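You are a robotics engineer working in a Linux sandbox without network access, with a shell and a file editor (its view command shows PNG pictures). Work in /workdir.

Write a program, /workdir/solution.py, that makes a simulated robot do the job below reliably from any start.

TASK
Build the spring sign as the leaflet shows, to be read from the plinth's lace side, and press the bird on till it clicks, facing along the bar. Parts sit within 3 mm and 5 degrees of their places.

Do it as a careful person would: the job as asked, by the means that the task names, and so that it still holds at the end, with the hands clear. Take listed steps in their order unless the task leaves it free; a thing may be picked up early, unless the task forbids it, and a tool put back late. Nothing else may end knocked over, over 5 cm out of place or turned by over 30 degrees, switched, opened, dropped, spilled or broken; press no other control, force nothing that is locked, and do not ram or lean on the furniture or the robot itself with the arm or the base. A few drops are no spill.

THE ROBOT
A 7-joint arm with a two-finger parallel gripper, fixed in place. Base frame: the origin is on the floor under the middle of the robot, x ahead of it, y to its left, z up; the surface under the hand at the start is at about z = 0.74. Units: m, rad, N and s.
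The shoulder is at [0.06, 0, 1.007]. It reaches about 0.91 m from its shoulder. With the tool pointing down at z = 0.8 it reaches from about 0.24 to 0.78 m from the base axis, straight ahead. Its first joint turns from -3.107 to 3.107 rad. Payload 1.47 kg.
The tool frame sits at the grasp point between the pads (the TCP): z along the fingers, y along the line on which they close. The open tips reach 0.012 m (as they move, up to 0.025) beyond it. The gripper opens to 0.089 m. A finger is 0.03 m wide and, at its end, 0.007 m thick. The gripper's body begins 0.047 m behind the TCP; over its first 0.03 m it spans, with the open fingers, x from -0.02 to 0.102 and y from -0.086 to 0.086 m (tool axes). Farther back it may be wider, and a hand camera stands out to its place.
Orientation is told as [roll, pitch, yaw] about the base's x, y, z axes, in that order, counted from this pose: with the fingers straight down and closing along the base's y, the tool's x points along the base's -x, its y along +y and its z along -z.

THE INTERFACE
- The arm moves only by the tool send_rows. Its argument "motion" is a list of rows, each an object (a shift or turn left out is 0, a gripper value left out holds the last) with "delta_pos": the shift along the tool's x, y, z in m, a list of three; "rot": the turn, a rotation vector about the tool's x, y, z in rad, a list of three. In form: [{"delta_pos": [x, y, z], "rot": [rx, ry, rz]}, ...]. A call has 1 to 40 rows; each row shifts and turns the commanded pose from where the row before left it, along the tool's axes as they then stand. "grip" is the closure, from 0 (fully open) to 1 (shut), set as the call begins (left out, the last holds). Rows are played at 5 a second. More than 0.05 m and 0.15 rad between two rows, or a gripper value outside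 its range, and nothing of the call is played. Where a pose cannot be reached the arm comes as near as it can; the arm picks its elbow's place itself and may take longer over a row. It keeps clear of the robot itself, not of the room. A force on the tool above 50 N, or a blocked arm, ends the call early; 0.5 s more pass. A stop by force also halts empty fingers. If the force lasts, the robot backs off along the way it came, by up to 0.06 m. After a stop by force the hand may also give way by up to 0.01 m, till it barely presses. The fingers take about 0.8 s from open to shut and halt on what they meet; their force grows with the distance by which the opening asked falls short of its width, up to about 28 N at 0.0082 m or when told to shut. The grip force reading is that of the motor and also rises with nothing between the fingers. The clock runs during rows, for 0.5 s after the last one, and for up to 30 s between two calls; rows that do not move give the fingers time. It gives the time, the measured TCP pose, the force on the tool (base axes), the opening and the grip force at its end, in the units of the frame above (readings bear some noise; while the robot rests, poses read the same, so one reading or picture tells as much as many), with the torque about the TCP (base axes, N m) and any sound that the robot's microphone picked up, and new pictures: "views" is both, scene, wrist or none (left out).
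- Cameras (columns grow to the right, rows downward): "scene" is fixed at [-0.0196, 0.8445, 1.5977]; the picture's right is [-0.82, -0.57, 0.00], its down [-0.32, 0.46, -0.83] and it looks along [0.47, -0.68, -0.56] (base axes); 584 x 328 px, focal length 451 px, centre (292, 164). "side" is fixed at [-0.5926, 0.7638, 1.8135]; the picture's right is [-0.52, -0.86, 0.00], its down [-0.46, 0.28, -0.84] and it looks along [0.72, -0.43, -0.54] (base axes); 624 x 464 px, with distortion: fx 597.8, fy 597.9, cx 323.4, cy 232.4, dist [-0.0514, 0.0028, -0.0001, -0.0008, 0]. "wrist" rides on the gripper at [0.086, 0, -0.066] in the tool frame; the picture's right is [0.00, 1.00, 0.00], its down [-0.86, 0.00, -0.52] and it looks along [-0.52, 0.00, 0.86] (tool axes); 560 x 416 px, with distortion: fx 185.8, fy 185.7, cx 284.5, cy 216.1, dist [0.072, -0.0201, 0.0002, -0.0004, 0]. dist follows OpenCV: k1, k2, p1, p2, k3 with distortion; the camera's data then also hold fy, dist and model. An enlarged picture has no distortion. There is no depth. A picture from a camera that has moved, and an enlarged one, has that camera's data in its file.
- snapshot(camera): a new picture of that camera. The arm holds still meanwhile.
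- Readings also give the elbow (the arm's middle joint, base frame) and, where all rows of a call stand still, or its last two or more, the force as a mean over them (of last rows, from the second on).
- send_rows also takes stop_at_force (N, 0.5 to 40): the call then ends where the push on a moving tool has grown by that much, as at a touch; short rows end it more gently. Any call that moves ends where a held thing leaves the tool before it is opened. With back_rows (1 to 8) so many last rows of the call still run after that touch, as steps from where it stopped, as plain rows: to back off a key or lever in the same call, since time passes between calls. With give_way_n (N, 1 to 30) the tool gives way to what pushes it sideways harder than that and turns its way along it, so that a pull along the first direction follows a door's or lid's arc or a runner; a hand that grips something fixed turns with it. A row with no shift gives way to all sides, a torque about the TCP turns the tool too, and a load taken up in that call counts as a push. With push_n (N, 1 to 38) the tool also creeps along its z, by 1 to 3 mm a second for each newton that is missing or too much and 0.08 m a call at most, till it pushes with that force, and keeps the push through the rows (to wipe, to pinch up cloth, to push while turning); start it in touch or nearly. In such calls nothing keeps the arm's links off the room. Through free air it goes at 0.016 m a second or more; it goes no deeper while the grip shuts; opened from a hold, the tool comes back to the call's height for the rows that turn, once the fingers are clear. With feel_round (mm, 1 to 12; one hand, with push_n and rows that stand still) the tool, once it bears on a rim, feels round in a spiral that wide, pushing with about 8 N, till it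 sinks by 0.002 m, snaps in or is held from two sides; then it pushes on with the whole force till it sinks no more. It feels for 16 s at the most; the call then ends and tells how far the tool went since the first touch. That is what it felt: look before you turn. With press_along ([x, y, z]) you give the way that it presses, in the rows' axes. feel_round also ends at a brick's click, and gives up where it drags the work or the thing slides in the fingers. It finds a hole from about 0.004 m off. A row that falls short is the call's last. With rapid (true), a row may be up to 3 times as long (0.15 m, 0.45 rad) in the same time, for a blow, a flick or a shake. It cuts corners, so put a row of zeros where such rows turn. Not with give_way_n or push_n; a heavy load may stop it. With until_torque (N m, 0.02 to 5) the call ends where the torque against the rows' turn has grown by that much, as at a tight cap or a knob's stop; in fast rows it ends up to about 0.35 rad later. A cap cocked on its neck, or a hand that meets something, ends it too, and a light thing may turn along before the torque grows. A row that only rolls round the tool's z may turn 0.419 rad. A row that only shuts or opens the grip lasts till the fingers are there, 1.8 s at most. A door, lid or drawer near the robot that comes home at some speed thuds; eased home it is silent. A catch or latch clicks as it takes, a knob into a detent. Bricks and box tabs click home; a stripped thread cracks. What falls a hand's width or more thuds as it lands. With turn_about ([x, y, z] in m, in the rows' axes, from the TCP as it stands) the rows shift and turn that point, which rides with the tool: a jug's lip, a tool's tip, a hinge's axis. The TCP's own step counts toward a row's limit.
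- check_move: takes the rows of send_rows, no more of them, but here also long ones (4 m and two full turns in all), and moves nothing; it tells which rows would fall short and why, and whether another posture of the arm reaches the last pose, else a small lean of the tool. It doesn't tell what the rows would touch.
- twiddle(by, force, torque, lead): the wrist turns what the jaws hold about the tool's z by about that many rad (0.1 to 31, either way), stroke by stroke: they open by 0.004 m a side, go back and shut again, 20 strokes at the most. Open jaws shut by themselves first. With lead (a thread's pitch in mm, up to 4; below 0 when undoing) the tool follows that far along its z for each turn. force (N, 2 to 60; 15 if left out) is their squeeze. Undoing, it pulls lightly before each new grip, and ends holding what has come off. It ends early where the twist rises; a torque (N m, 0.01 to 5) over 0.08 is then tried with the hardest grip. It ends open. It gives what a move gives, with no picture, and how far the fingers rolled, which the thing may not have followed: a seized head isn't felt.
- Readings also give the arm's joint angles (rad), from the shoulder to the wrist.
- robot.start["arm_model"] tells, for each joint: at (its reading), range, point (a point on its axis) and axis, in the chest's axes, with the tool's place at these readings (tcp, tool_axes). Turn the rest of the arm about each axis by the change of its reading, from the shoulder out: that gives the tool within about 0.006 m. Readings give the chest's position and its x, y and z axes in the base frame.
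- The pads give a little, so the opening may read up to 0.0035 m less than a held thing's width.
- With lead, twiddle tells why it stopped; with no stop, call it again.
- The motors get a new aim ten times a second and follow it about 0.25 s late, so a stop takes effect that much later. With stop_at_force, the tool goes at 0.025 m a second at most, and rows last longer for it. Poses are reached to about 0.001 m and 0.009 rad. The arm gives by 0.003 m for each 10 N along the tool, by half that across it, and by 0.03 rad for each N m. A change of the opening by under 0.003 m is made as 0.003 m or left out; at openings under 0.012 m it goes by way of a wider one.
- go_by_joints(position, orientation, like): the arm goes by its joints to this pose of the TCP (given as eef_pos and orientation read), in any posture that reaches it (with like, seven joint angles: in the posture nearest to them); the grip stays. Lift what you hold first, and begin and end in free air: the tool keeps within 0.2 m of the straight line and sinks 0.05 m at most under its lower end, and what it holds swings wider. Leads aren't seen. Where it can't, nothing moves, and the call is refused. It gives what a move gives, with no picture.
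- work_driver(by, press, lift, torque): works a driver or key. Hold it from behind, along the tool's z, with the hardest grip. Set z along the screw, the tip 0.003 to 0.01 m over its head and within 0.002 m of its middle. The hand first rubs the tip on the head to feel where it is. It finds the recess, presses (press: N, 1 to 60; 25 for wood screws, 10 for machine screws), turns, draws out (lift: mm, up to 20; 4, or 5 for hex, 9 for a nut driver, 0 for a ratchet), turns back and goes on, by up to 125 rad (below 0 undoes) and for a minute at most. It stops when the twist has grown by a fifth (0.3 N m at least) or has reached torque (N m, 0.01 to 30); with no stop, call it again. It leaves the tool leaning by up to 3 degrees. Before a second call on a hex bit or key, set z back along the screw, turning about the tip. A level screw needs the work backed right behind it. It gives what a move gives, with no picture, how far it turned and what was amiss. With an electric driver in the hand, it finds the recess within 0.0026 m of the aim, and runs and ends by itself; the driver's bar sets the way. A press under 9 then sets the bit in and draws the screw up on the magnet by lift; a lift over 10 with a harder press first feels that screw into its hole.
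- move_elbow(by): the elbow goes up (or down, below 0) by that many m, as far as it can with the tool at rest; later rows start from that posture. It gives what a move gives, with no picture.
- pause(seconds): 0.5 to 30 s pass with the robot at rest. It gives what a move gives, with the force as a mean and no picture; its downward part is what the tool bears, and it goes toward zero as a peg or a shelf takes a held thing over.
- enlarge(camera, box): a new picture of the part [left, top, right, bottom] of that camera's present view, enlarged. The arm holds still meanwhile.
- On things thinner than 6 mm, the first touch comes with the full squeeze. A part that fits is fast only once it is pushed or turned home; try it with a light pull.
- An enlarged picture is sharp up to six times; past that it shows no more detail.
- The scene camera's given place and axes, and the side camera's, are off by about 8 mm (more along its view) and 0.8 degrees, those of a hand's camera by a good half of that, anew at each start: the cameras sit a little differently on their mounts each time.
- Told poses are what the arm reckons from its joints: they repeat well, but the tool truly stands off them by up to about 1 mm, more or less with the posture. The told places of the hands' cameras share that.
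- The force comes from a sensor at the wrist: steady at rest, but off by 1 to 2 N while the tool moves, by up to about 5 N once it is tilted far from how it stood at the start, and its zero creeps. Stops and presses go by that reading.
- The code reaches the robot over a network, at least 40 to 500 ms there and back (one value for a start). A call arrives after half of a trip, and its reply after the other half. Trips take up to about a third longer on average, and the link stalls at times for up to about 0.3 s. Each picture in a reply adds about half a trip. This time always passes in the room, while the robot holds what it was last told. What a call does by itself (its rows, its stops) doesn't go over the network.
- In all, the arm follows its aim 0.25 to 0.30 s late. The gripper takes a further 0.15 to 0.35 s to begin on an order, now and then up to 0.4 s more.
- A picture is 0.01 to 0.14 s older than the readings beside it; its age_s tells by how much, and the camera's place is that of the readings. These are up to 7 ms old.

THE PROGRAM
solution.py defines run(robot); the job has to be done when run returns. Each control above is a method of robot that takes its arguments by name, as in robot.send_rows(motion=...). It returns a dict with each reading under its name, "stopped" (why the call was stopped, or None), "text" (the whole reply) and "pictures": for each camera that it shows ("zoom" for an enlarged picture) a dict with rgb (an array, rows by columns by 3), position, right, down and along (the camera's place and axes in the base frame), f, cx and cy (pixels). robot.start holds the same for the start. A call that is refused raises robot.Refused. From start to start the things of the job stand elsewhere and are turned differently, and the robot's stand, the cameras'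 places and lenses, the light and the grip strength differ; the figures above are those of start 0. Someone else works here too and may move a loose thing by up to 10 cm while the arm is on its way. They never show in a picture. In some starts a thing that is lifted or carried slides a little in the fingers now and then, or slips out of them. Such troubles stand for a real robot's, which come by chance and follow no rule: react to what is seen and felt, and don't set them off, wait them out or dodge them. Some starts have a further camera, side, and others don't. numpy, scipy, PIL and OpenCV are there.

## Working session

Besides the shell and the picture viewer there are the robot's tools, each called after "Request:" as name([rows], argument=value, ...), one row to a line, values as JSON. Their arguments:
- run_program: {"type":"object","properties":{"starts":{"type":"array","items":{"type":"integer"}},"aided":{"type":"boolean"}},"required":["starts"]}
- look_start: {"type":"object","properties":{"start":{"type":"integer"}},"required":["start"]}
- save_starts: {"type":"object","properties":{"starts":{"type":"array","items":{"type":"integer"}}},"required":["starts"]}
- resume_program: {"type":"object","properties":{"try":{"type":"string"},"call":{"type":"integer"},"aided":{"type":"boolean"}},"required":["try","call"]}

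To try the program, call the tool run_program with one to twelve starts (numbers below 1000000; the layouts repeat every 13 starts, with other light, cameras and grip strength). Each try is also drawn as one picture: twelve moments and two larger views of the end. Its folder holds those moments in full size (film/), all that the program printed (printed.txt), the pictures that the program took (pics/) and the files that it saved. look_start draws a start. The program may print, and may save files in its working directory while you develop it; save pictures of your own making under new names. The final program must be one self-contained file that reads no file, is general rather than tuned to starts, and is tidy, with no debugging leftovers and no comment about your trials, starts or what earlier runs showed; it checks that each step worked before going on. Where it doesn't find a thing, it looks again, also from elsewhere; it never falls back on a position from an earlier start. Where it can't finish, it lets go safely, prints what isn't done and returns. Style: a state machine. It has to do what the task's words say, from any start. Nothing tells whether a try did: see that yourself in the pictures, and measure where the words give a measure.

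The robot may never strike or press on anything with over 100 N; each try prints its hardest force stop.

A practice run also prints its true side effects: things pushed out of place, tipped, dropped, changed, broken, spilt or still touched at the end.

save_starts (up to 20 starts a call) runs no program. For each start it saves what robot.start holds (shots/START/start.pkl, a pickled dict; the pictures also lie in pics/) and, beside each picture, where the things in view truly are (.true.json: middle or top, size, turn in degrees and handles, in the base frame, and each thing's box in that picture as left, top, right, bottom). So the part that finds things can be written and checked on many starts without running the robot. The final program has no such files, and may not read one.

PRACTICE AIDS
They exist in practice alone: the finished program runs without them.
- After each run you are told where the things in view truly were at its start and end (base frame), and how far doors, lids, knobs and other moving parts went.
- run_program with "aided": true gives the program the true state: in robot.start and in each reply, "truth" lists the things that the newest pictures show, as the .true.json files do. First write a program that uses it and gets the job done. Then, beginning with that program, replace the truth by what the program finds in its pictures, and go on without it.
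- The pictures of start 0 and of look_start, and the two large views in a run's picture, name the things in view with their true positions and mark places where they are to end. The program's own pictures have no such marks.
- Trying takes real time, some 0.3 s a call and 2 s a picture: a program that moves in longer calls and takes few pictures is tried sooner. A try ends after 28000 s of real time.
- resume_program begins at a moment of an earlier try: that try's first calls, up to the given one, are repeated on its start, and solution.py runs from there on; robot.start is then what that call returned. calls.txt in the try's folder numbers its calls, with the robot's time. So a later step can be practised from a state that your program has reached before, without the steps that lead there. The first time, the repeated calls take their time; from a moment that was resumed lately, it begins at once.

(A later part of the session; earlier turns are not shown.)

```bash
cd /workdir && cat > nt <<'EOF'
#!/bin/bash
# nt run start [pattern]
grep -v -e ' went ' -e ' found ' /workdir/runs/$1_start$2/notes.txt | grep -E "${3:-.}" | sed -e 's/stopped in row \([0-9]*\): the force on the tool/touch\1/' -e 's/-0\.0/0/g' -e 's/\b0\.0\b/0/g' | cut -c1-${4:-230}
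EOF
chmod +x nt; ./nt 016 8; echo; ./nt 016 1 'bird|trouble' | head -50
```

```text
 22 c25 calibrated : sup 0.99 lace [np.float64(0.9921171171171171), None] plinth (638.5 4.6 739.9 | 0 -0.1 -79.0)
 22 c25 base : 0.93 (-0.5 0.2 -0.3 | 0 0.1 0)
 38 c29 located left post: lead 1.00 (696.5 242.6 745.8 | -0.1 -0.1 -81.9) #1 #2
 38 c29 planned left post: w12 final True cost 0.1 tilt 4>5 end (608.6 159.2 755.6 | 0.1 0 -79.0)
 40 c32 hover left post: sup 0.97 like 0.77 d (-1.2 0.7 0.8 | 0 0 1.5) #3
 43 c39 closed left post: w 12.0 err (0 0.5 0.1 | 0.3 0.4 0.2) F [ 0.3 -0.1 -0.2] q [ 0.   0.9  0.5  1.1 -0.3  1.2 -1. ]
 45 c42 hold left post: sup 0.88 w 12.0 d (-0.1 -0.2 -0.2 | -0.3 0.1 0) #4
 47 c45 hold left post: sup 0.72 w 12.0 d (0 0 -0.2 | -0.1 0 0) #5
 48 c45 base left post: 0.99 (-0.2 -0.4 0.3 | 0 -0.1 0)
 49 c48 lined left post: off (0.6 0.2 0.2 | 0 -0.1 0.2)
 50 c49 sunk left post: off (0.7 0.4 0 | 0 -0.1 0.2) F [0.3 0.  0.7] touch7  
 54 c57 base left post: 0.97 (1.5 0 -0.1 | 0 0 -0.1)
 54 c57 verified left post: sup 0.94 off (0.2 -0.7 1.7 | 0.1 0 0) #6 #7
 57 c61 located right post: lead 1.00 (688.4 292.1 745.8 | -0.2 0.1 -81.9) #8 #9
 58 c61 planned right post: w12 final True cost 0.1 tilt 4>4 end (668.3 -150.5 755.9 | 0 -0.1 -109.0)
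 59 c64 hover right post: sup 0.97 like 0.73 d (-2.2 0.6 -0.7 | 0 0 -2.2) #10
 62 c70 closed right post: w 12.0 err (-0.6 -0.3 -0.1 | -0.1 0 -0.4) F [0.3 0.4 0.2] q [-2.3 -1.   2.5  1.1  0.6  1.2 -0.2]
 64 c73 hold right post: sup 0.88 w 12.0 d (1.3 -0.2 -4.6 | -0.3 0.9 0.2) #11
 67 c77 hold right post: sup 0.89 w 11.5 d (0.2 0.1 -0.4 | 0 -0.3 0) #12
 67 c77 base right post: 0.83 (-1.2 -0.8 -0.6 | 0 0.1 0)
 68 c79 lined right post: off (0.2 0.2 0.1 | 0.1 -0.2 0.2)
 69 c80 sunk right post: off (0.9 0.1 -3.2 | 0 -0.4 0.2) F [ 0.1 -0.1  0.6] touch7  
 72 c85 hold right post: sup 0.91 w 11.5 d (1.0 0.1 -0.1 | 0 -0.8 0.1) #13
 72 c85 base right post: 0.91 (-0.1 0.4 -0.6 | 0 0.1 -0.1)
 74 c89 lined right post: off (0.4 0.1 0 | 0 -0.3 0)
 75 c90 sunk right post: off (1.2 0.3 12.3 | -0.1 -0.3 0.1) F [0.  0.2 0.2] touch5  
 89 c96 hold right post: sup 0.91 w 12.0 d (2.0 0.4 0.9 | 0.2 -1.4 0.1) #14
 89 c96 base right post: 1.00 (0.6 -0.8 -0.7 | 0 0.1 -0.1)
 89 c97 lined right post: off (-0.4 0 -0.1 | 0 0.1 -0.2)
 90 c98 sunk right post: off (-1.0 1.6 14.1 | 0 0.1 -0.2) F [0.2 0.2 0.4] touch4  
102 c104 hold right post: sup 0.90 w 12.0 d (-2.8 -0.3 1.2 | -0.2 1.7 0.1) #15
102 c104 base right post: 1.00 (0.1 -0.1 -0.3 | 0 0 0.1)
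103 c105 lined right post: off (-0.3 0.1 0.6 | -0.1 0 0)
104 c106 sunk right post: off (-0.8 -0.8 14.4 | 0 0.3 0.1) F [0.2 0.2 0.4] touch4  
115 c116 base right post: 0.99 (1.3 0 0.2 | 0 -0.1 0.1)
115 c116 verified right post: sup 0.71 off (0.1 -0.7 1.2 | -0.3 0 0) #16 #17
118 c121 located bar: lead 0.62 (751.1 -54.4 739.8 | 0 0 95.1) #18 #19
118 c121 planned bar: w22 final True cost 0.1 tilt 0>0 end (637.2 2.7 859.7 | 0.1 0 -79.1)
121 c125 hover bar: sup 0.93 like 0.78 d (0.6 -0.6 -1.6 | 0 0 0.1) #20
123 c130 closed bar: w 22.1 err (-0.3 0.1 0.7 | -0.1 -0.2 -0.2) F [-0.7  0.3  0. ] q [-2.9 -1.2  2.4  1.   0.7  1.2  1.1]
125 c133 hold bar: sup 0.77 w 22.1 d (0.2 0.5 -1.8 | 0.3 -0.1 0.1) #21
131 c136 hold bar: sup 0.71 w 22.1 d (0.1 -0.1 0 | 0 -0.1 0) #22
131 c136 base bar: 0.94 (-1.1 -0.6 -0.3 | 0 0 0.1)
133 c138 lined bar: off (0.1 -0.2 0.3 | -0.5 -0.1 -0.1)
136 c145 sunk bar: off (0.6 0.4 -0.3 | -0.2 -0.3 0) F [-0.3  0.2  0.4] touch4  
141 c152 base bar: 0.94 (-0.8 0.9 -0.7 | 0 0 0)
141 c152 verified bar: sup 0.91 off (0.5 0.3 -0.4 | -0.7 0.1 0) #23 #24
144 c158 located bird: lead 0.53 (487.9 -242.0 752.7 | 5.1 -134.7 -115.0) #25 #26
145 c158 planned bird: w55 final False cost 8.5 tilt 0>1 end (596.8 -257.5 752.7 | 96.5 -25.9 -22.1)
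147 c161 hover bird: sup 0.80 like 0.58 d (0.2 -1.9 -1.0 | 0 -0.1 0) #27
149 c166 closed bird: w 54.8 err (-0.2 0.8 -0.8 | 0 0 -0.2) F [-0.1  0.1  0. ] q [-2.8 -0.5  2.3  2.2  0.7  0.7  0.6]
151 c168 hold bird: sup 0.96 w 54.8 d (1.6 -0.4 0.6 | 0.7 -0.2 1.2) #28
154 c171 hold bird: sup 0.90 w 54.8 d (-0.1 0 0 | 0 0 0.1) #29
156 c173 sunk bird: off (-0.1 -3.3 0.4 | -0.1 0 0.1) F [0.  0.2 0.3] touch7  
161 c182 located bird: lead 0.45 (595.5 -255.9 752.7 | 96.6 -25.4 -21.7) #30 #31
162 c182 planned bird: w55 final False cost 4.6 tilt 59>40 end (581.6 -277.2 739.9 | 0 0 60.0)
162 c182 trouble bird: APPROACH no clear way at (551.4 -270.8 878.8 | -49.7 172.9 0.2) from (492.0 -253.7 878.9 | -153.8 -93.2 0.3) w 88.3
173 c198 base bird: 0.93 (-0.5 1.4 1.8 | 0 0.1 0)
178 c203 located bird: lead 0.61 (598.6 -256.2 752.7 | 96.5 -25.8 -22.0) #32 #33
179 c203 planned bird: w55 final False cost 4.6 tilt 58>40 end (581.6 -277.2 739.9 | 0 0 60.0)
182 c206 hover bird: sup 0.97 like 0.91 d (0 0 -0.1 | 0 0.2 0) #34
186 c215 closed bird: w 54.8 err (-0.1 -0.2 -0.7 | 0.3 -0.1 -0.2) F [ 0.8  0.3 -0.4] q [-1.2  1.   0.5  1.4  0.6  1.2 -2.2]
188 c217 hold bird: sup 0.87 w 54.8 d (0.1 -0.3 -0.6 | 0 0.1 0) #35
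194 c220 hold bird: sup 0.96 w 54.8 d (-0.1 -0.3 -0.1 | -0.1 0 0) #36
195 c222 sunk bird: off (0.4 0 -0.3 | 0 0 0.2) F [-1.   0.   0.8] touch5  
197 c225 trouble bird: LOCATE no clear way at (562.5 -266.4 843.8 | 36.2 136.0 -13.4) from (575.8 -295.9 815.9 | -117.4 -68.6 -66.3) w 88.3
209 c242 base bird: 0.90 (0.4 0 0.6 | 0 0 0)
212 c246 located bird: lead 0.75 (582.5 -276.9 739.9 | 0 -0.1 60.0) #37 #38
212 c246 planned bird: w12 final True cost 0 tilt 0>0 end (639.0 4.4 896.6 | 0.1 0 -79.0)
214 c248 hover bird: sup 0.96 like 0.84 d (-0.2 -0.6 0.2 | 0 0 0.4) #39
218 c258 closed bird: w 12.0 err (-0.2 0.1 0.6 | 0.2 0.3 0) F [-0.3  0.   0.2] q [-0.9  0.7  0.4  1.7 -0.4  0.8 -1.3]
220 c260 hold bird: sup 0.90 w 12.0 d (0.1 -0.2 -0.5 | 0 0.3 0) #40
226 c262 hold bird: sup 0.92 w 12.0 d (-0.1 -0.1 -0.1 | 0.1 0.2 0.2) #41
227 c264 bar bird: 0.97 (-0.6 -1.5 0.6 | 0 0 0)
227 c264 pic bird: #42
229 c266 lined bird: off (0 0.2 -0.2 | 0.1 0 -0.3)
230 c267 sunk bird: off (0.4 0.8 1.6 | 0.1 0.1 -0.2) F [0.  0.1 1. ] touch5  
234 c268 pushed bird: off (0.9 3.1 0.8 | 0.4 -0.3 -0.2) F [-0.7  0.3 14.4]  
237 c269 pushed bird: off (0.7 5.1 -0.2 | 0.8 -0.4 -0.3) F [-0.5  0.  24.6]  ['heard: snap']
239 c270 pushed bird: off (1.3 7.8 -0.4 | 1.4 -0.4 -0.3) F [-1.1  0.3 33.7]  
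241 c271 eased bird: off (0.7 5.7 -0.3 | 0.8 -0.4 -0.3) F [-0.4  0.  23.1]  
246 c278 base bird: 0.93 (0 0.7 -0.1 | 0 0 0)
246 c278 verified bird: sup 0.93 off (0.3 -0.2 0 | 0.5 -0.3 -0.4) #43 #44

105 c134 located bird: lead 0.61 (513.1 -401.6 752.6 | 92.0 43.1 36.8) #23 #24
106 c134 planned bird: w55 final False cost 8.5 tilt 0>1 end (505.8 -388.9 752.6 | 88.8 -51.3 -43.8)
107 c136 hover bird: sup 0.99 like 0.90 d (-0.6 -0.8 -0.7 | 0 0.5 -0.1) #25
110 c141 closed bird: w 54.8 err (-0.1 -0.2 0.2 | 0.2 0.1 0) F [-0.1  0.2  0.3] q [-0.7  0.8  0.   1.4 -0.   0.9 -0. ]
111 c143 hold bird: sup 0.93 w 54.8 d (0.6 0 -0.6 | -0.2 0 0.2) #26
113 c145 hold bird: sup 0.98 w 54.8 d (0 -0.1 0 | 0 0 0.1) #27
114 c147 sunk bird: off (0.8 -0.5 0.1 | 0 0 0) F [0.1 0.3 0.3] touch6  
119 c154 located bird: lead 0.67 (506.0 -390.1 752.6 | 88.6 -51.8 -44.2) #28 #29
120 c154 planned bird: w55 final False cost 4.6 tilt 58>40 end (482.8 -398.4 739.7 | 0 0 30.0)
123 c157 hover bird: sup 0.97 like 0.91 d (0.7 -0.3 0.4 | 0 -0.1 0) #30
127 c168 closed bird: w 54.8 err (0.7 0.1 -0.1 | -0.3 0 0) F [ 0.1 -0.4 -1.3] q [-1.2  0.8  0.1  1.7  1.1  1.1 -2.4]
129 c170 hold bird: sup 0.96 w 54.8 d (0.5 -0.1 -0.3 | 0 0 0) #31
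135 c174 hold bird: sup 0.92 w 54.8 d (0.1 -0.1 0.1 | 0 0 0) #32
136 c176 sunk bird: off (-0.3 -0.5 0.2 | -0.1 -0.3 0.1) F [ 0.   0.1 -0.3] touch6  
138 c179 trouble bird: LOCATE no clear way at (471.2 -380.4 842.8 | 71.4 123.8 -25.3) from (466.2 -412.7 816.5 | -141.0 -36.6 -79.7) w 88.4
150 c199 base bird: 0.91 (-0.1 0.4 0.1 | 0 -0.1 0)
154 c203 located bird: lead 0.64 (482.8 -398.1 739.7 | 0 0 29.7) #33 #34
154 c203 planned bird: w12 final True cost 0 tilt 0>0 end (637.4 -65.0 898.4 | 0 -0.1 -78.7)
156 c205 hover bird: sup 0.97 like 0.83 d (-0.7 0.2 -0.3 | 0 0 0.3) #35
158 c210 closed bird: w 11.9 err (0 -0.3 -0.3 | 0 0 0.4) F [0.2 0.  0.1] q [-0.6  0.6 -0.1  1.8  0.1  0.8 -1.3]
160 c212 hold bird: sup 0.94 w 11.9 d (-0.4 0.2 0.2 | -0.1 0 -0.2) #36
165 c214 hold bird: sup 0.97 w 11.9 d (-0.5 0.1 -5.6 | 0.3 -0.1 0.3) #37
166 c216 bar bird: 0.96 (0.1 -0.4 -0.6 | 0 0 0)
166 c216 pic bird: #38
167 c217 lined bird: off (-0.3 0.1 -0.3 | 0.2 0.1 -0.5)
169 c218 sunk bird: off (0.2 0.6 0.6 | 0.5 0 -0.4) F [0.2 0.  0.8] touch5  
171 c219 pushed bird: off (1.2 3.2 0 | 0.7 -0.1 -0.4) F [-0.4  0.3 14.6]  
174 c220 pushed bird: off (2.5 5.6 -1.5 | 1.4 -0.4 -0.5) F [-0.5 -0.8 24.6]  ['heard: snap']
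176 c221 pushed bird: off (2.9 7.5 -7.9 | 1.9 -0.4 -0.4) F [-0.9  0.3 34.6]  
178 c222 eased bird: off (2.1 4.9 -8.0 | 1.2 -0.4 -0.4) F [-0.3  0.  22.7]  
183 c229 base bird: 0.73 (-0.7 -0.1 -0.2 | 0 0 0)
183 c229 verified bird: sup 0.25 off (0.2 -0.6 0.9 | 2.7 0.1 -1.4) #39 #40
191 c241 base bird: 0.80 (1.0 -0.2 0.1 | 0.1 0 0)
194 c246 located bird: lead 0.00 None #41 #42
205 c262 base bird: 0.74 (0.1 0.2 0.1 | 0 -0.1 -0.1)
214 c275 base bird: 0.82 (-0.3 -0.3 0.1 | 0 0 -0.1)
224 c288 base bird: 0.76 (0.1 -0.1 -0.2 | 0.1 0 0.1)
234 c302 base bird: 0.81 (0.3 0.3 0.3 | 0.1 0 0)
242 c315 base bird: 0.81 (-0.4 -0.2 0 | 0 0 0)
251 c328 base bird: 0.84 (0.1 0 -0.2 | 0.1 0 0.1)
```

```bash
cd /workdir && ls dev runs && cat build.sh && wc -l dev/[a-k]_*.py && cat dev/a_geom.py dev/b_solid.py dev/c_cat.py
```

```text
dev:
a_geom.py
b_solid.py
c_cat.py
cal8.pkl
cal_cam.pkl
cal_eef.pkl
d_view.py
e1.py
e2.py
e3.py
e4.py
e5.py
e_find.py
f_arm.py
g_plan.py
h_machine.py
kin0.py
lib.py
t1.py
t10.py
t11.py
t12.py
t13.py
t14.py
t2.py
t3.py
t4.py
t5.py
t6.py
t7.py
t8.py
t9.py
v1.py
x1.py
x2.py
x3.py
x4.py
x5.py
z_note.py

runs:
002_start1
003_start0
004_start0
005_start0
006_start0
007_start0
008_start1
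008_start10
008_start11
008_start12
008_start2
008_start3
008_start4
008_start5
008_start6
008_start7
008_start8
008_start9
009_start3
010_start3
011_start3
012_start3
012_start8
013_start3
014_start3
015_start1
015_start8
016_start1
016_start3
016_start8
#!/bin/bash
# dev build: modules + notes (+ extra file)
cd /workdir && cat dev/[a-k]_*.py dev/z_note.py $1 > solution.py && python3 -c "import ast;ast.parse(open('solution.py').read())"
   95 dev/a_geom.py
  146 dev/b_solid.py
   85 dev/c_cat.py
  220 dev/d_view.py
  238 dev/e_find.py
  183 dev/f_arm.py
  361 dev/g_plan.py
  502 dev/h_machine.py
 1830 total
"""Builds the spring sign: letters, posts, bar and bird, guided by the wrist camera.

Every thing is known by its shape.  The camera's mount is measured on the plinth,
each part is found afresh just before it is taken, and it is measured again in the
fingers over its place.  Parts that lie, or stand too far off, are first set down
nearer and upright.  SignBuilder, at the end of the file, is the state machine.
"""
from contextlib import suppress
from enum import Enum
from functools import cached_property, lru_cache
from itertools import product

import cv2
import numpy as np
from scipy.spatial.transform import Rotation

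MM = 0.001
DEG = np.pi / 180
UP = np.array([0.0, 0.0, 1.0])


# ---------------------------------------------------------------- geometry

def unit(v):
    v = np.asarray(v, float)
    return v / (np.linalg.norm(v, axis=-1, keepdims=True) + 1e-12)


def rot(v):
    return cv2.Rodrigues(np.array(v, float))[0]


def rotvec(R):
    return Rotation.from_matrix(R).as_rotvec()


def wrap(a):
    return (a + np.pi) % (2 * np.pi) - np.pi


def frame(p=(0, 0, 0), R=None):
    T = np.eye(4)
    T[:3, 3] = p
    if R is not None:
        T[:3, :3] = R
    return T


def flat_frame(x, y, z, yaw):
    return frame((x, y, z), rot((0, 0, yaw)))


def turned(x=0.0, y=0.0, z=0.0):
    return frame(R=rot((x, y, z)))


def nudge(six):
    """The frame of a small shift and turn."""
    return frame(six[:3], rot(six[3:6]))


def inv(T):
    return frame(-T[:3, :3].T @ T[:3, 3], T[:3, :3].T)


def apply(T, X):
    return np.asarray(X) @ T[:3, :3].T + T[:3, 3]


def shifted(T, d):
    return frame(T[:3, 3] + d, T[:3, :3])


def raised(T, height):
    return shifted(T, height * UP)


def yaw_of(T):
    return np.arctan2(T[1, 0], T[0, 0])


def lean_of(T):
    return np.arccos(np.clip(T[2, 2], -1, 1))


def apart(A, B):
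    """Distance and angle between two frames."""
    return np.linalg.norm(A[:3, 3] - B[:3, 3]), np.linalg.norm(rotvec(A[:3, :3].T @ B[:3, :3]))


def blend(A, B, s):
    w = rotvec(A[:3, :3].T @ B[:3, :3])
    return frame(A[:3, 3] + s * (B[:3, 3] - A[:3, 3]), A[:3, :3] @ rot(s * w))


# ---------------------------------------------------------------- shapes

def rectangle(x0, x1, y0, y1):
    return np.array([[x0, y0], [x1, y0], [x1, y1], [x0, y1]], float)


def arc(x, y, rx, ry, first, last, n=40):
    a = np.linspace(first, last, n) * DEG
    return np.c_[x + rx * np.cos(a), y + ry * np.sin(a)]


def circle(x, y, radius, n=24):
    return arc(x, y, radius, radius, 0, 360, n + 1)[:-1]


def stroke(x, y, rx, ry, first, last):
    """A letter's curved stroke, 12 mm wide."""
    return np.vstack([arc(x, y, rx + 6, ry + 6, first, last), arc(x, y, rx - 6, ry - 6, last, first)])


def mirrored(half):
    return np.vstack([half, np.multiply(half, (-1, 1))[::-1]])


def merged(polygons, floor):
    """Outline and holes of several polygons together (mm), cut off below the floor."""
    scale, offset = 20, np.array([50, 0])
    sheet = np.zeros((100 * scale, 100 * scale), np.uint8)
    for polygon in polygons:
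        cv2.fillPoly(sheet, [np.int32(np.round((polygon + offset) * scale))], 1)
    sheet[:floor * scale] = 0
    loops = sorted(cv2.findContours(sheet, cv2.RETR_LIST, cv2.CHAIN_APPROX_NONE)[0], key=len, reverse=True)
    return [cv2.approxPolyDP(loop, 3, True)[:, 0] / scale - offset for loop in loops if len(loop) > 5 * scale]


def in_loops(P, A, B):
    """Which 2-D points lie inside the outline made of the segments A to B."""
    y = P[:, 1:2]
    x = A[:, 0] + (y - A[:, 1]) * (B[:, 0] - A[:, 0]) / (B[:, 1] - A[:, 1] + 1e-15)
    return (((A[:, 1] > y) != (B[:, 1] > y)) & (P[:, :1] < x)).sum(1) % 2 == 1


class Prism:
    """An outline with holes (mm), drawn out from lo to hi along the z of its axes."""

    def __init__(self, loops, lo, hi, colour=None, axes=np.eye(4), edges=("top", "side", "bottom")):
        self.colour, self.axes, self.edges = colour, axes, edges
        self.lo, self.hi = lo * MM, hi * MM
        self.loops = []
        for i, loop in enumerate(loops):
            loop = np.reshape(loop, (-1, 2)) * MM
            area = cv2.contourArea(loop.astype(np.float32), True)
            self.loops.append(loop if (area > 0) == (i == 0) else loop[::-1])
        self.A = np.vstack(self.loops)
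        self.B = np.vstack([np.roll(loop, -1, 0) for loop in self.loops])
        self.splits = np.cumsum([len(loop) for loop in self.loops])[:-1]
        normals = unit((self.B - self.A)[:, ::-1] * (1, -1))
        before = np.vstack([np.roll(n, 1, 0) for n in np.split(normals, self.splits)])
        self.normals, self.normals_before = normals @ axes[:3, :2].T, before @ axes[:3, :2].T
        self.walls = np.stack([self.lifted(self.A, self.lo), self.lifted(self.B, self.lo),
                               self.lifted(self.B, self.hi), self.lifted(self.A, self.hi)], 1)
        low, high = np.r_[self.A.min(0), self.lo], np.r_[self.A.max(0), self.hi]
        self.box, self.half = axes @ frame((low + high) / 2), (high - low) / 2

    def lifted(self, P, z):
        return apply(self.axes, np.c_[P, np.full(len(P), z)])

    def edge_list(self):
        """Rows of (start, end, normal on one side, normal on the other) for each edge."""
        a, b, c, d = self.walls.transpose(1, 0, 2)
        cap = np.tile(self.axes[:3, 2], (len(a), 1))
        kinds = {"top": (d, c, self.normals, cap), "bottom": (a, b, self.normals, -cap),
                 "side": (a, d, self.normals, self.normals_before)}
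        return [row for kind in self.edges for row in np.stack(kinds[kind], 1)]

    def hides(self, X, eye):
        """Which of the points the prism hides from the eye."""
        back = inv(self.axes)
        P, eye = apply(back, X), apply(back, eye)
        D = eye - P + 1e-12
        E = self.B - self.A
        wx, wy = self.A[:, 0] - P[:, :1], self.A[:, 1] - P[:, 1:2]
        det = D[:, :1] * E[:, 1] - D[:, 1:2] * E[:, 0] + 1e-18
        t = (wx * E[:, 1] - wy * E[:, 0]) / det
        s = (wx * D[:, 1:2] - wy * D[:, :1]) / det
        z = P[:, 2:] + t * D[:, 2:]
        hit = ((t > 0) & (t < 1) & (s >= 0) & (s <= 1) & (z > self.lo) & (z < self.hi)).any(1)
        t = (np.where(D[:, 2] > 0, self.hi, self.lo) - P[:, 2]) / D[:, 2]
        return hit | ((t > 0) & (t < 1) & in_loops(P[:, :2] + t[:, None] * D[:, :2], self.A, self.B))


def block(x0, x1, y0, y1, z0, z1, colour=None, **more):
    return Prism([rectangle(x0, x1, y0, y1)], z0, z1, colour, **more)


def plate(polygons, floor, thickness, colour):
    """An upright cut-out figure, drawn in the part's x and z."""
    return Prism(merged(polygons, floor), -thickness / 2, thickness / 2, colour, turned(x=90 * DEG))


class Shape:
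    """A rigid thing made of prisms."""

    def __init__(self, prisms, spacing=1.5):
        self.prisms, self.spacing = prisms, spacing * MM
        self.corners = np.vstack([p.walls[:, k] for p in prisms for k in (0, 3)])
        self.lo, self.hi = self.corners.min(0), self.corners.max(0)
        self.middle = (self.lo + self.hi) / 2
        self.radius = np.linalg.norm(self.corners - self.middle, axis=1).max()
        self.boxes = np.array([p.box for p in prisms])
        self.halves = np.array([p.half for p in prisms])

    @cached_property
    def hull(self):
        """The same thing with its holes filled."""
        return Shape([Prism([p.loops[0] / MM], p.lo / MM, p.hi / MM, p.colour, p.axes) for p in self.prisms])

    @cached_property
    def edges(self):
        """Points strung along the edges, with their tangents and the normals on either side."""
        rows = []
        for prism in self.prisms:
            for a, b, n1, n2 in prism.edge_list():
                n = max(1, round(np.linalg.norm(b - a) / self.spacing))
                rows += [(a + (b - a) * (i + 0.5) / n, unit(b - a), n1, n2) for i in range(n)]
        return np.transpose(rows, (1, 0, 2))

    def hides(self, X, eye):
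        hit = np.zeros(len(X), bool)
        D = eye - X
        s = np.clip(((self.middle - X) * D).sum(1) / (D * D).sum(1), 0, 1)
        near = np.linalg.norm(X + s[:, None] * D - self.middle, axis=1) < self.radius
        if near.any():
            for prism in self.prisms:
                hit[near] |= prism.hides(X[near], eye)
        return hit

    def edges_seen(self, eye):
        """The edge points that show from the eye, their tangents, and which of them are outline."""
        X, tangent, n1, n2 = self.edges
        f1, f2 = ((eye - X) * n1).sum(1) > 0, ((eye - X) * n2).sum(1) > 0
        i = np.flatnonzero((f1 != f2) | (f1 & ((n1 * n2).sum(1) < 0.8)))
        i = i[~self.hides(X[i] + 0.15 * MM * (n1[i] + n2[i]), eye)]
        return X[i], tangent[i], f1[i] != f2[i]


# ---------------------------------------------------------------- the kit (mm)
# A part's frame lies at the middle of its foot, x in the reading direction, z up.

SLOT_X = [(i - 2.5) * 48 * MM for i in range(6)]
HOLE_X = [-157 * MM, 157 * MM]
PLINTH_TOP = 32 * MM
SLOT_DEPTH = 16 * MM
HOLE_DEPTH = 16 * MM
POST_LENGTH = 120 * MM
BAR_HEIGHT = 36 * MM
BAR_HOLE_DEPTH = 14 * MM
PEG_HEIGHT = 9 * MM

PLINTH = Shape([Prism([rectangle(-175, 175, -33, 33)]
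                      + [rectangle(x / MM - 22.5, x / MM + 22.5, -10.5, 10.5) for x in SLOT_X]
                      + [circle(x / MM, 0, 6.4) for x in HOLE_X], 0, 32, edges=("top",))], 2)
PLINTH_AND_POSTS = Shape(PLINTH.prisms + [Prism([circle(x / MM, 0, 6, 32)], 32, 135) for x in HOLE_X], 2)
HOLDER = Shape([block(-45, 45, -22, 22, 0, 24, "brown")])
HOLDER_SEATS = [frame((x * MM, 0, 6 * MM)) for x in (-25, 25)]
POST_TOP = Shape([Prism([circle(0, 0, 5)], 119.8, 120, edges=("top",))])
POST = Shape([Prism([circle(0, 0, 6, 32)], 1, 119, "white"), Prism([circle(0, 0, 5)], 0, 0.2, edges=("bottom",)),
              *POST_TOP.prisms])
PEG = Shape([Prism([circle(0, 0, 3)], 36.2, 43, "wood"), Prism([circle(0, 0, 2)], 44.8, 45, "wood", edges=("top",))])
BAR = Shape([block(-172, 172, -11, 11, 0, 35.5, "white"), *PEG.prisms], 2)
LEAFLET = Shape([block(-210, 210, 0, 4, 0, 320, "white", axes=turned(x=-35 * DEG))], 6)
BIRD = Shape([plate([arc(0, 23, 17, 12, 0, 360), circle(13, 36, 8.5),
                     np.array([(-11.4, 32), (-28, 39.5), (-25, 27.5), (-16.7, 22.5)])], 12, 12, "orange"),
              plate([np.array([(20.5, 33), (27, 36), (20.5, 39)])], 12, 6, "yellow"),
              Prism([circle(0, 0, 11, 32)], 0, 12, "wood")], 1)


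def letter(*figures):
    return Shape([plate(polygons, 20, thickness, colour) for colour, thickness, polygons in figures]
                 + [block(-22, 22, -10, 10, 0, 20, "wood")])


STEM = rectangle(-21, -9, 20, 83.5)
BOWL = [STEM, rectangle(-21, 0, 71.5, 83.5), rectangle(-21, 0, 41.5, 53.5), stroke(0, 62.5, 15, 15, -90, 90)]
LETTERS = {
    "S": letter(("pink", 12, [stroke(0, 64, 15, 13.5, 17, 270), stroke(0, 37, 15, 13.5, 90, -163)])),
    "P": letter(("yellow", 12, BOWL)),
    "R": letter(("teal", 12, BOWL + [np.array([(-5, 44), (7.7, 20), (20.8, 20), (8, 44)])])),
    "tulip": letter(("red", 12.8, [mirrored([*arc(0, 69.5, 14, 14, -90, 0), (14, 82.5), (7, 76.5), (0, 85.3)])]),
                    ("green", 12, [mirrored([(6.3, 20), (14, 26.5), (19, 36.5), (20, 50.5), (11, 43.5),
                                             (4, 34), (4, 56)])])),
    "N": letter(("purple", 12, [STEM, rectangle(9, 21, 20, 83.5),
                                np.array([(-21, 83.5), (-9.3, 83.5), (20.6, 20), (8.8, 20)])])),
    "G": letter(("blue", 12, [stroke(0, 62.5, 15, 15, 14, 180), rectangle(-21, -9, 38.5, 62.5),
                              stroke(0, 38.5, 15, 15, 180, 360), rectangle(9, 21, 38.5, 52.5),
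                              rectangle(0.6, 21, 40.5, 52.5)])),
}


# ---------------------------------------------------------------- the hand (tool frame, mm)

FULL_OPENING = 88.7 * MM


def tip_of(opening):
    """How far the finger tips reach beyond the TCP."""
    return np.sqrt((55 * MM) ** 2 - (opening / 2 - 9 * MM) ** 2) - 29.7 * MM


@lru_cache(None)
def hand_of_width(w):
    tip, half = tip_of(w * MM) / MM, w / 2
    finger = [(16, half, half + 7, tip - 41, tip), (9, half, half + 13.5, tip - 41, tip - 8),
              (15, half + 1, half + 18, tip - 62, tip - 40), (6.5, half + 1, half + 33, tip - 70, tip - 48),
              (6.5, half + 1, 50 + 0.41 * w, -95, -38 - 0.22 * w)]
    fingers = [block(-x, x, s * y0, s * y1, z0, z1) for x, y0, y1, z0, z1 in finger for s in (-1, 1)]
    body = [block(-22, 22, -51, 51, -70, -47), block(-30, 30, -51, 51, -95, -70),
            block(-38, 38, -51, 51, -125, -95), block(-57, -33, -17, 17, -128, -82),
            block(70, 110, -14, 14, -104, -62), block(30, 90, -14, 14, -135, -95),
            block(-46, 46, -52, 52, -290, -122)]
    return Shape(fingers + body), Shape(fingers + body[:1])


def hand_shape(opening):
    return hand_of_width(round(opening / MM))[0]


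def hand_in_view(opening):
    return hand_of_width(round(opening / MM))[1]
```

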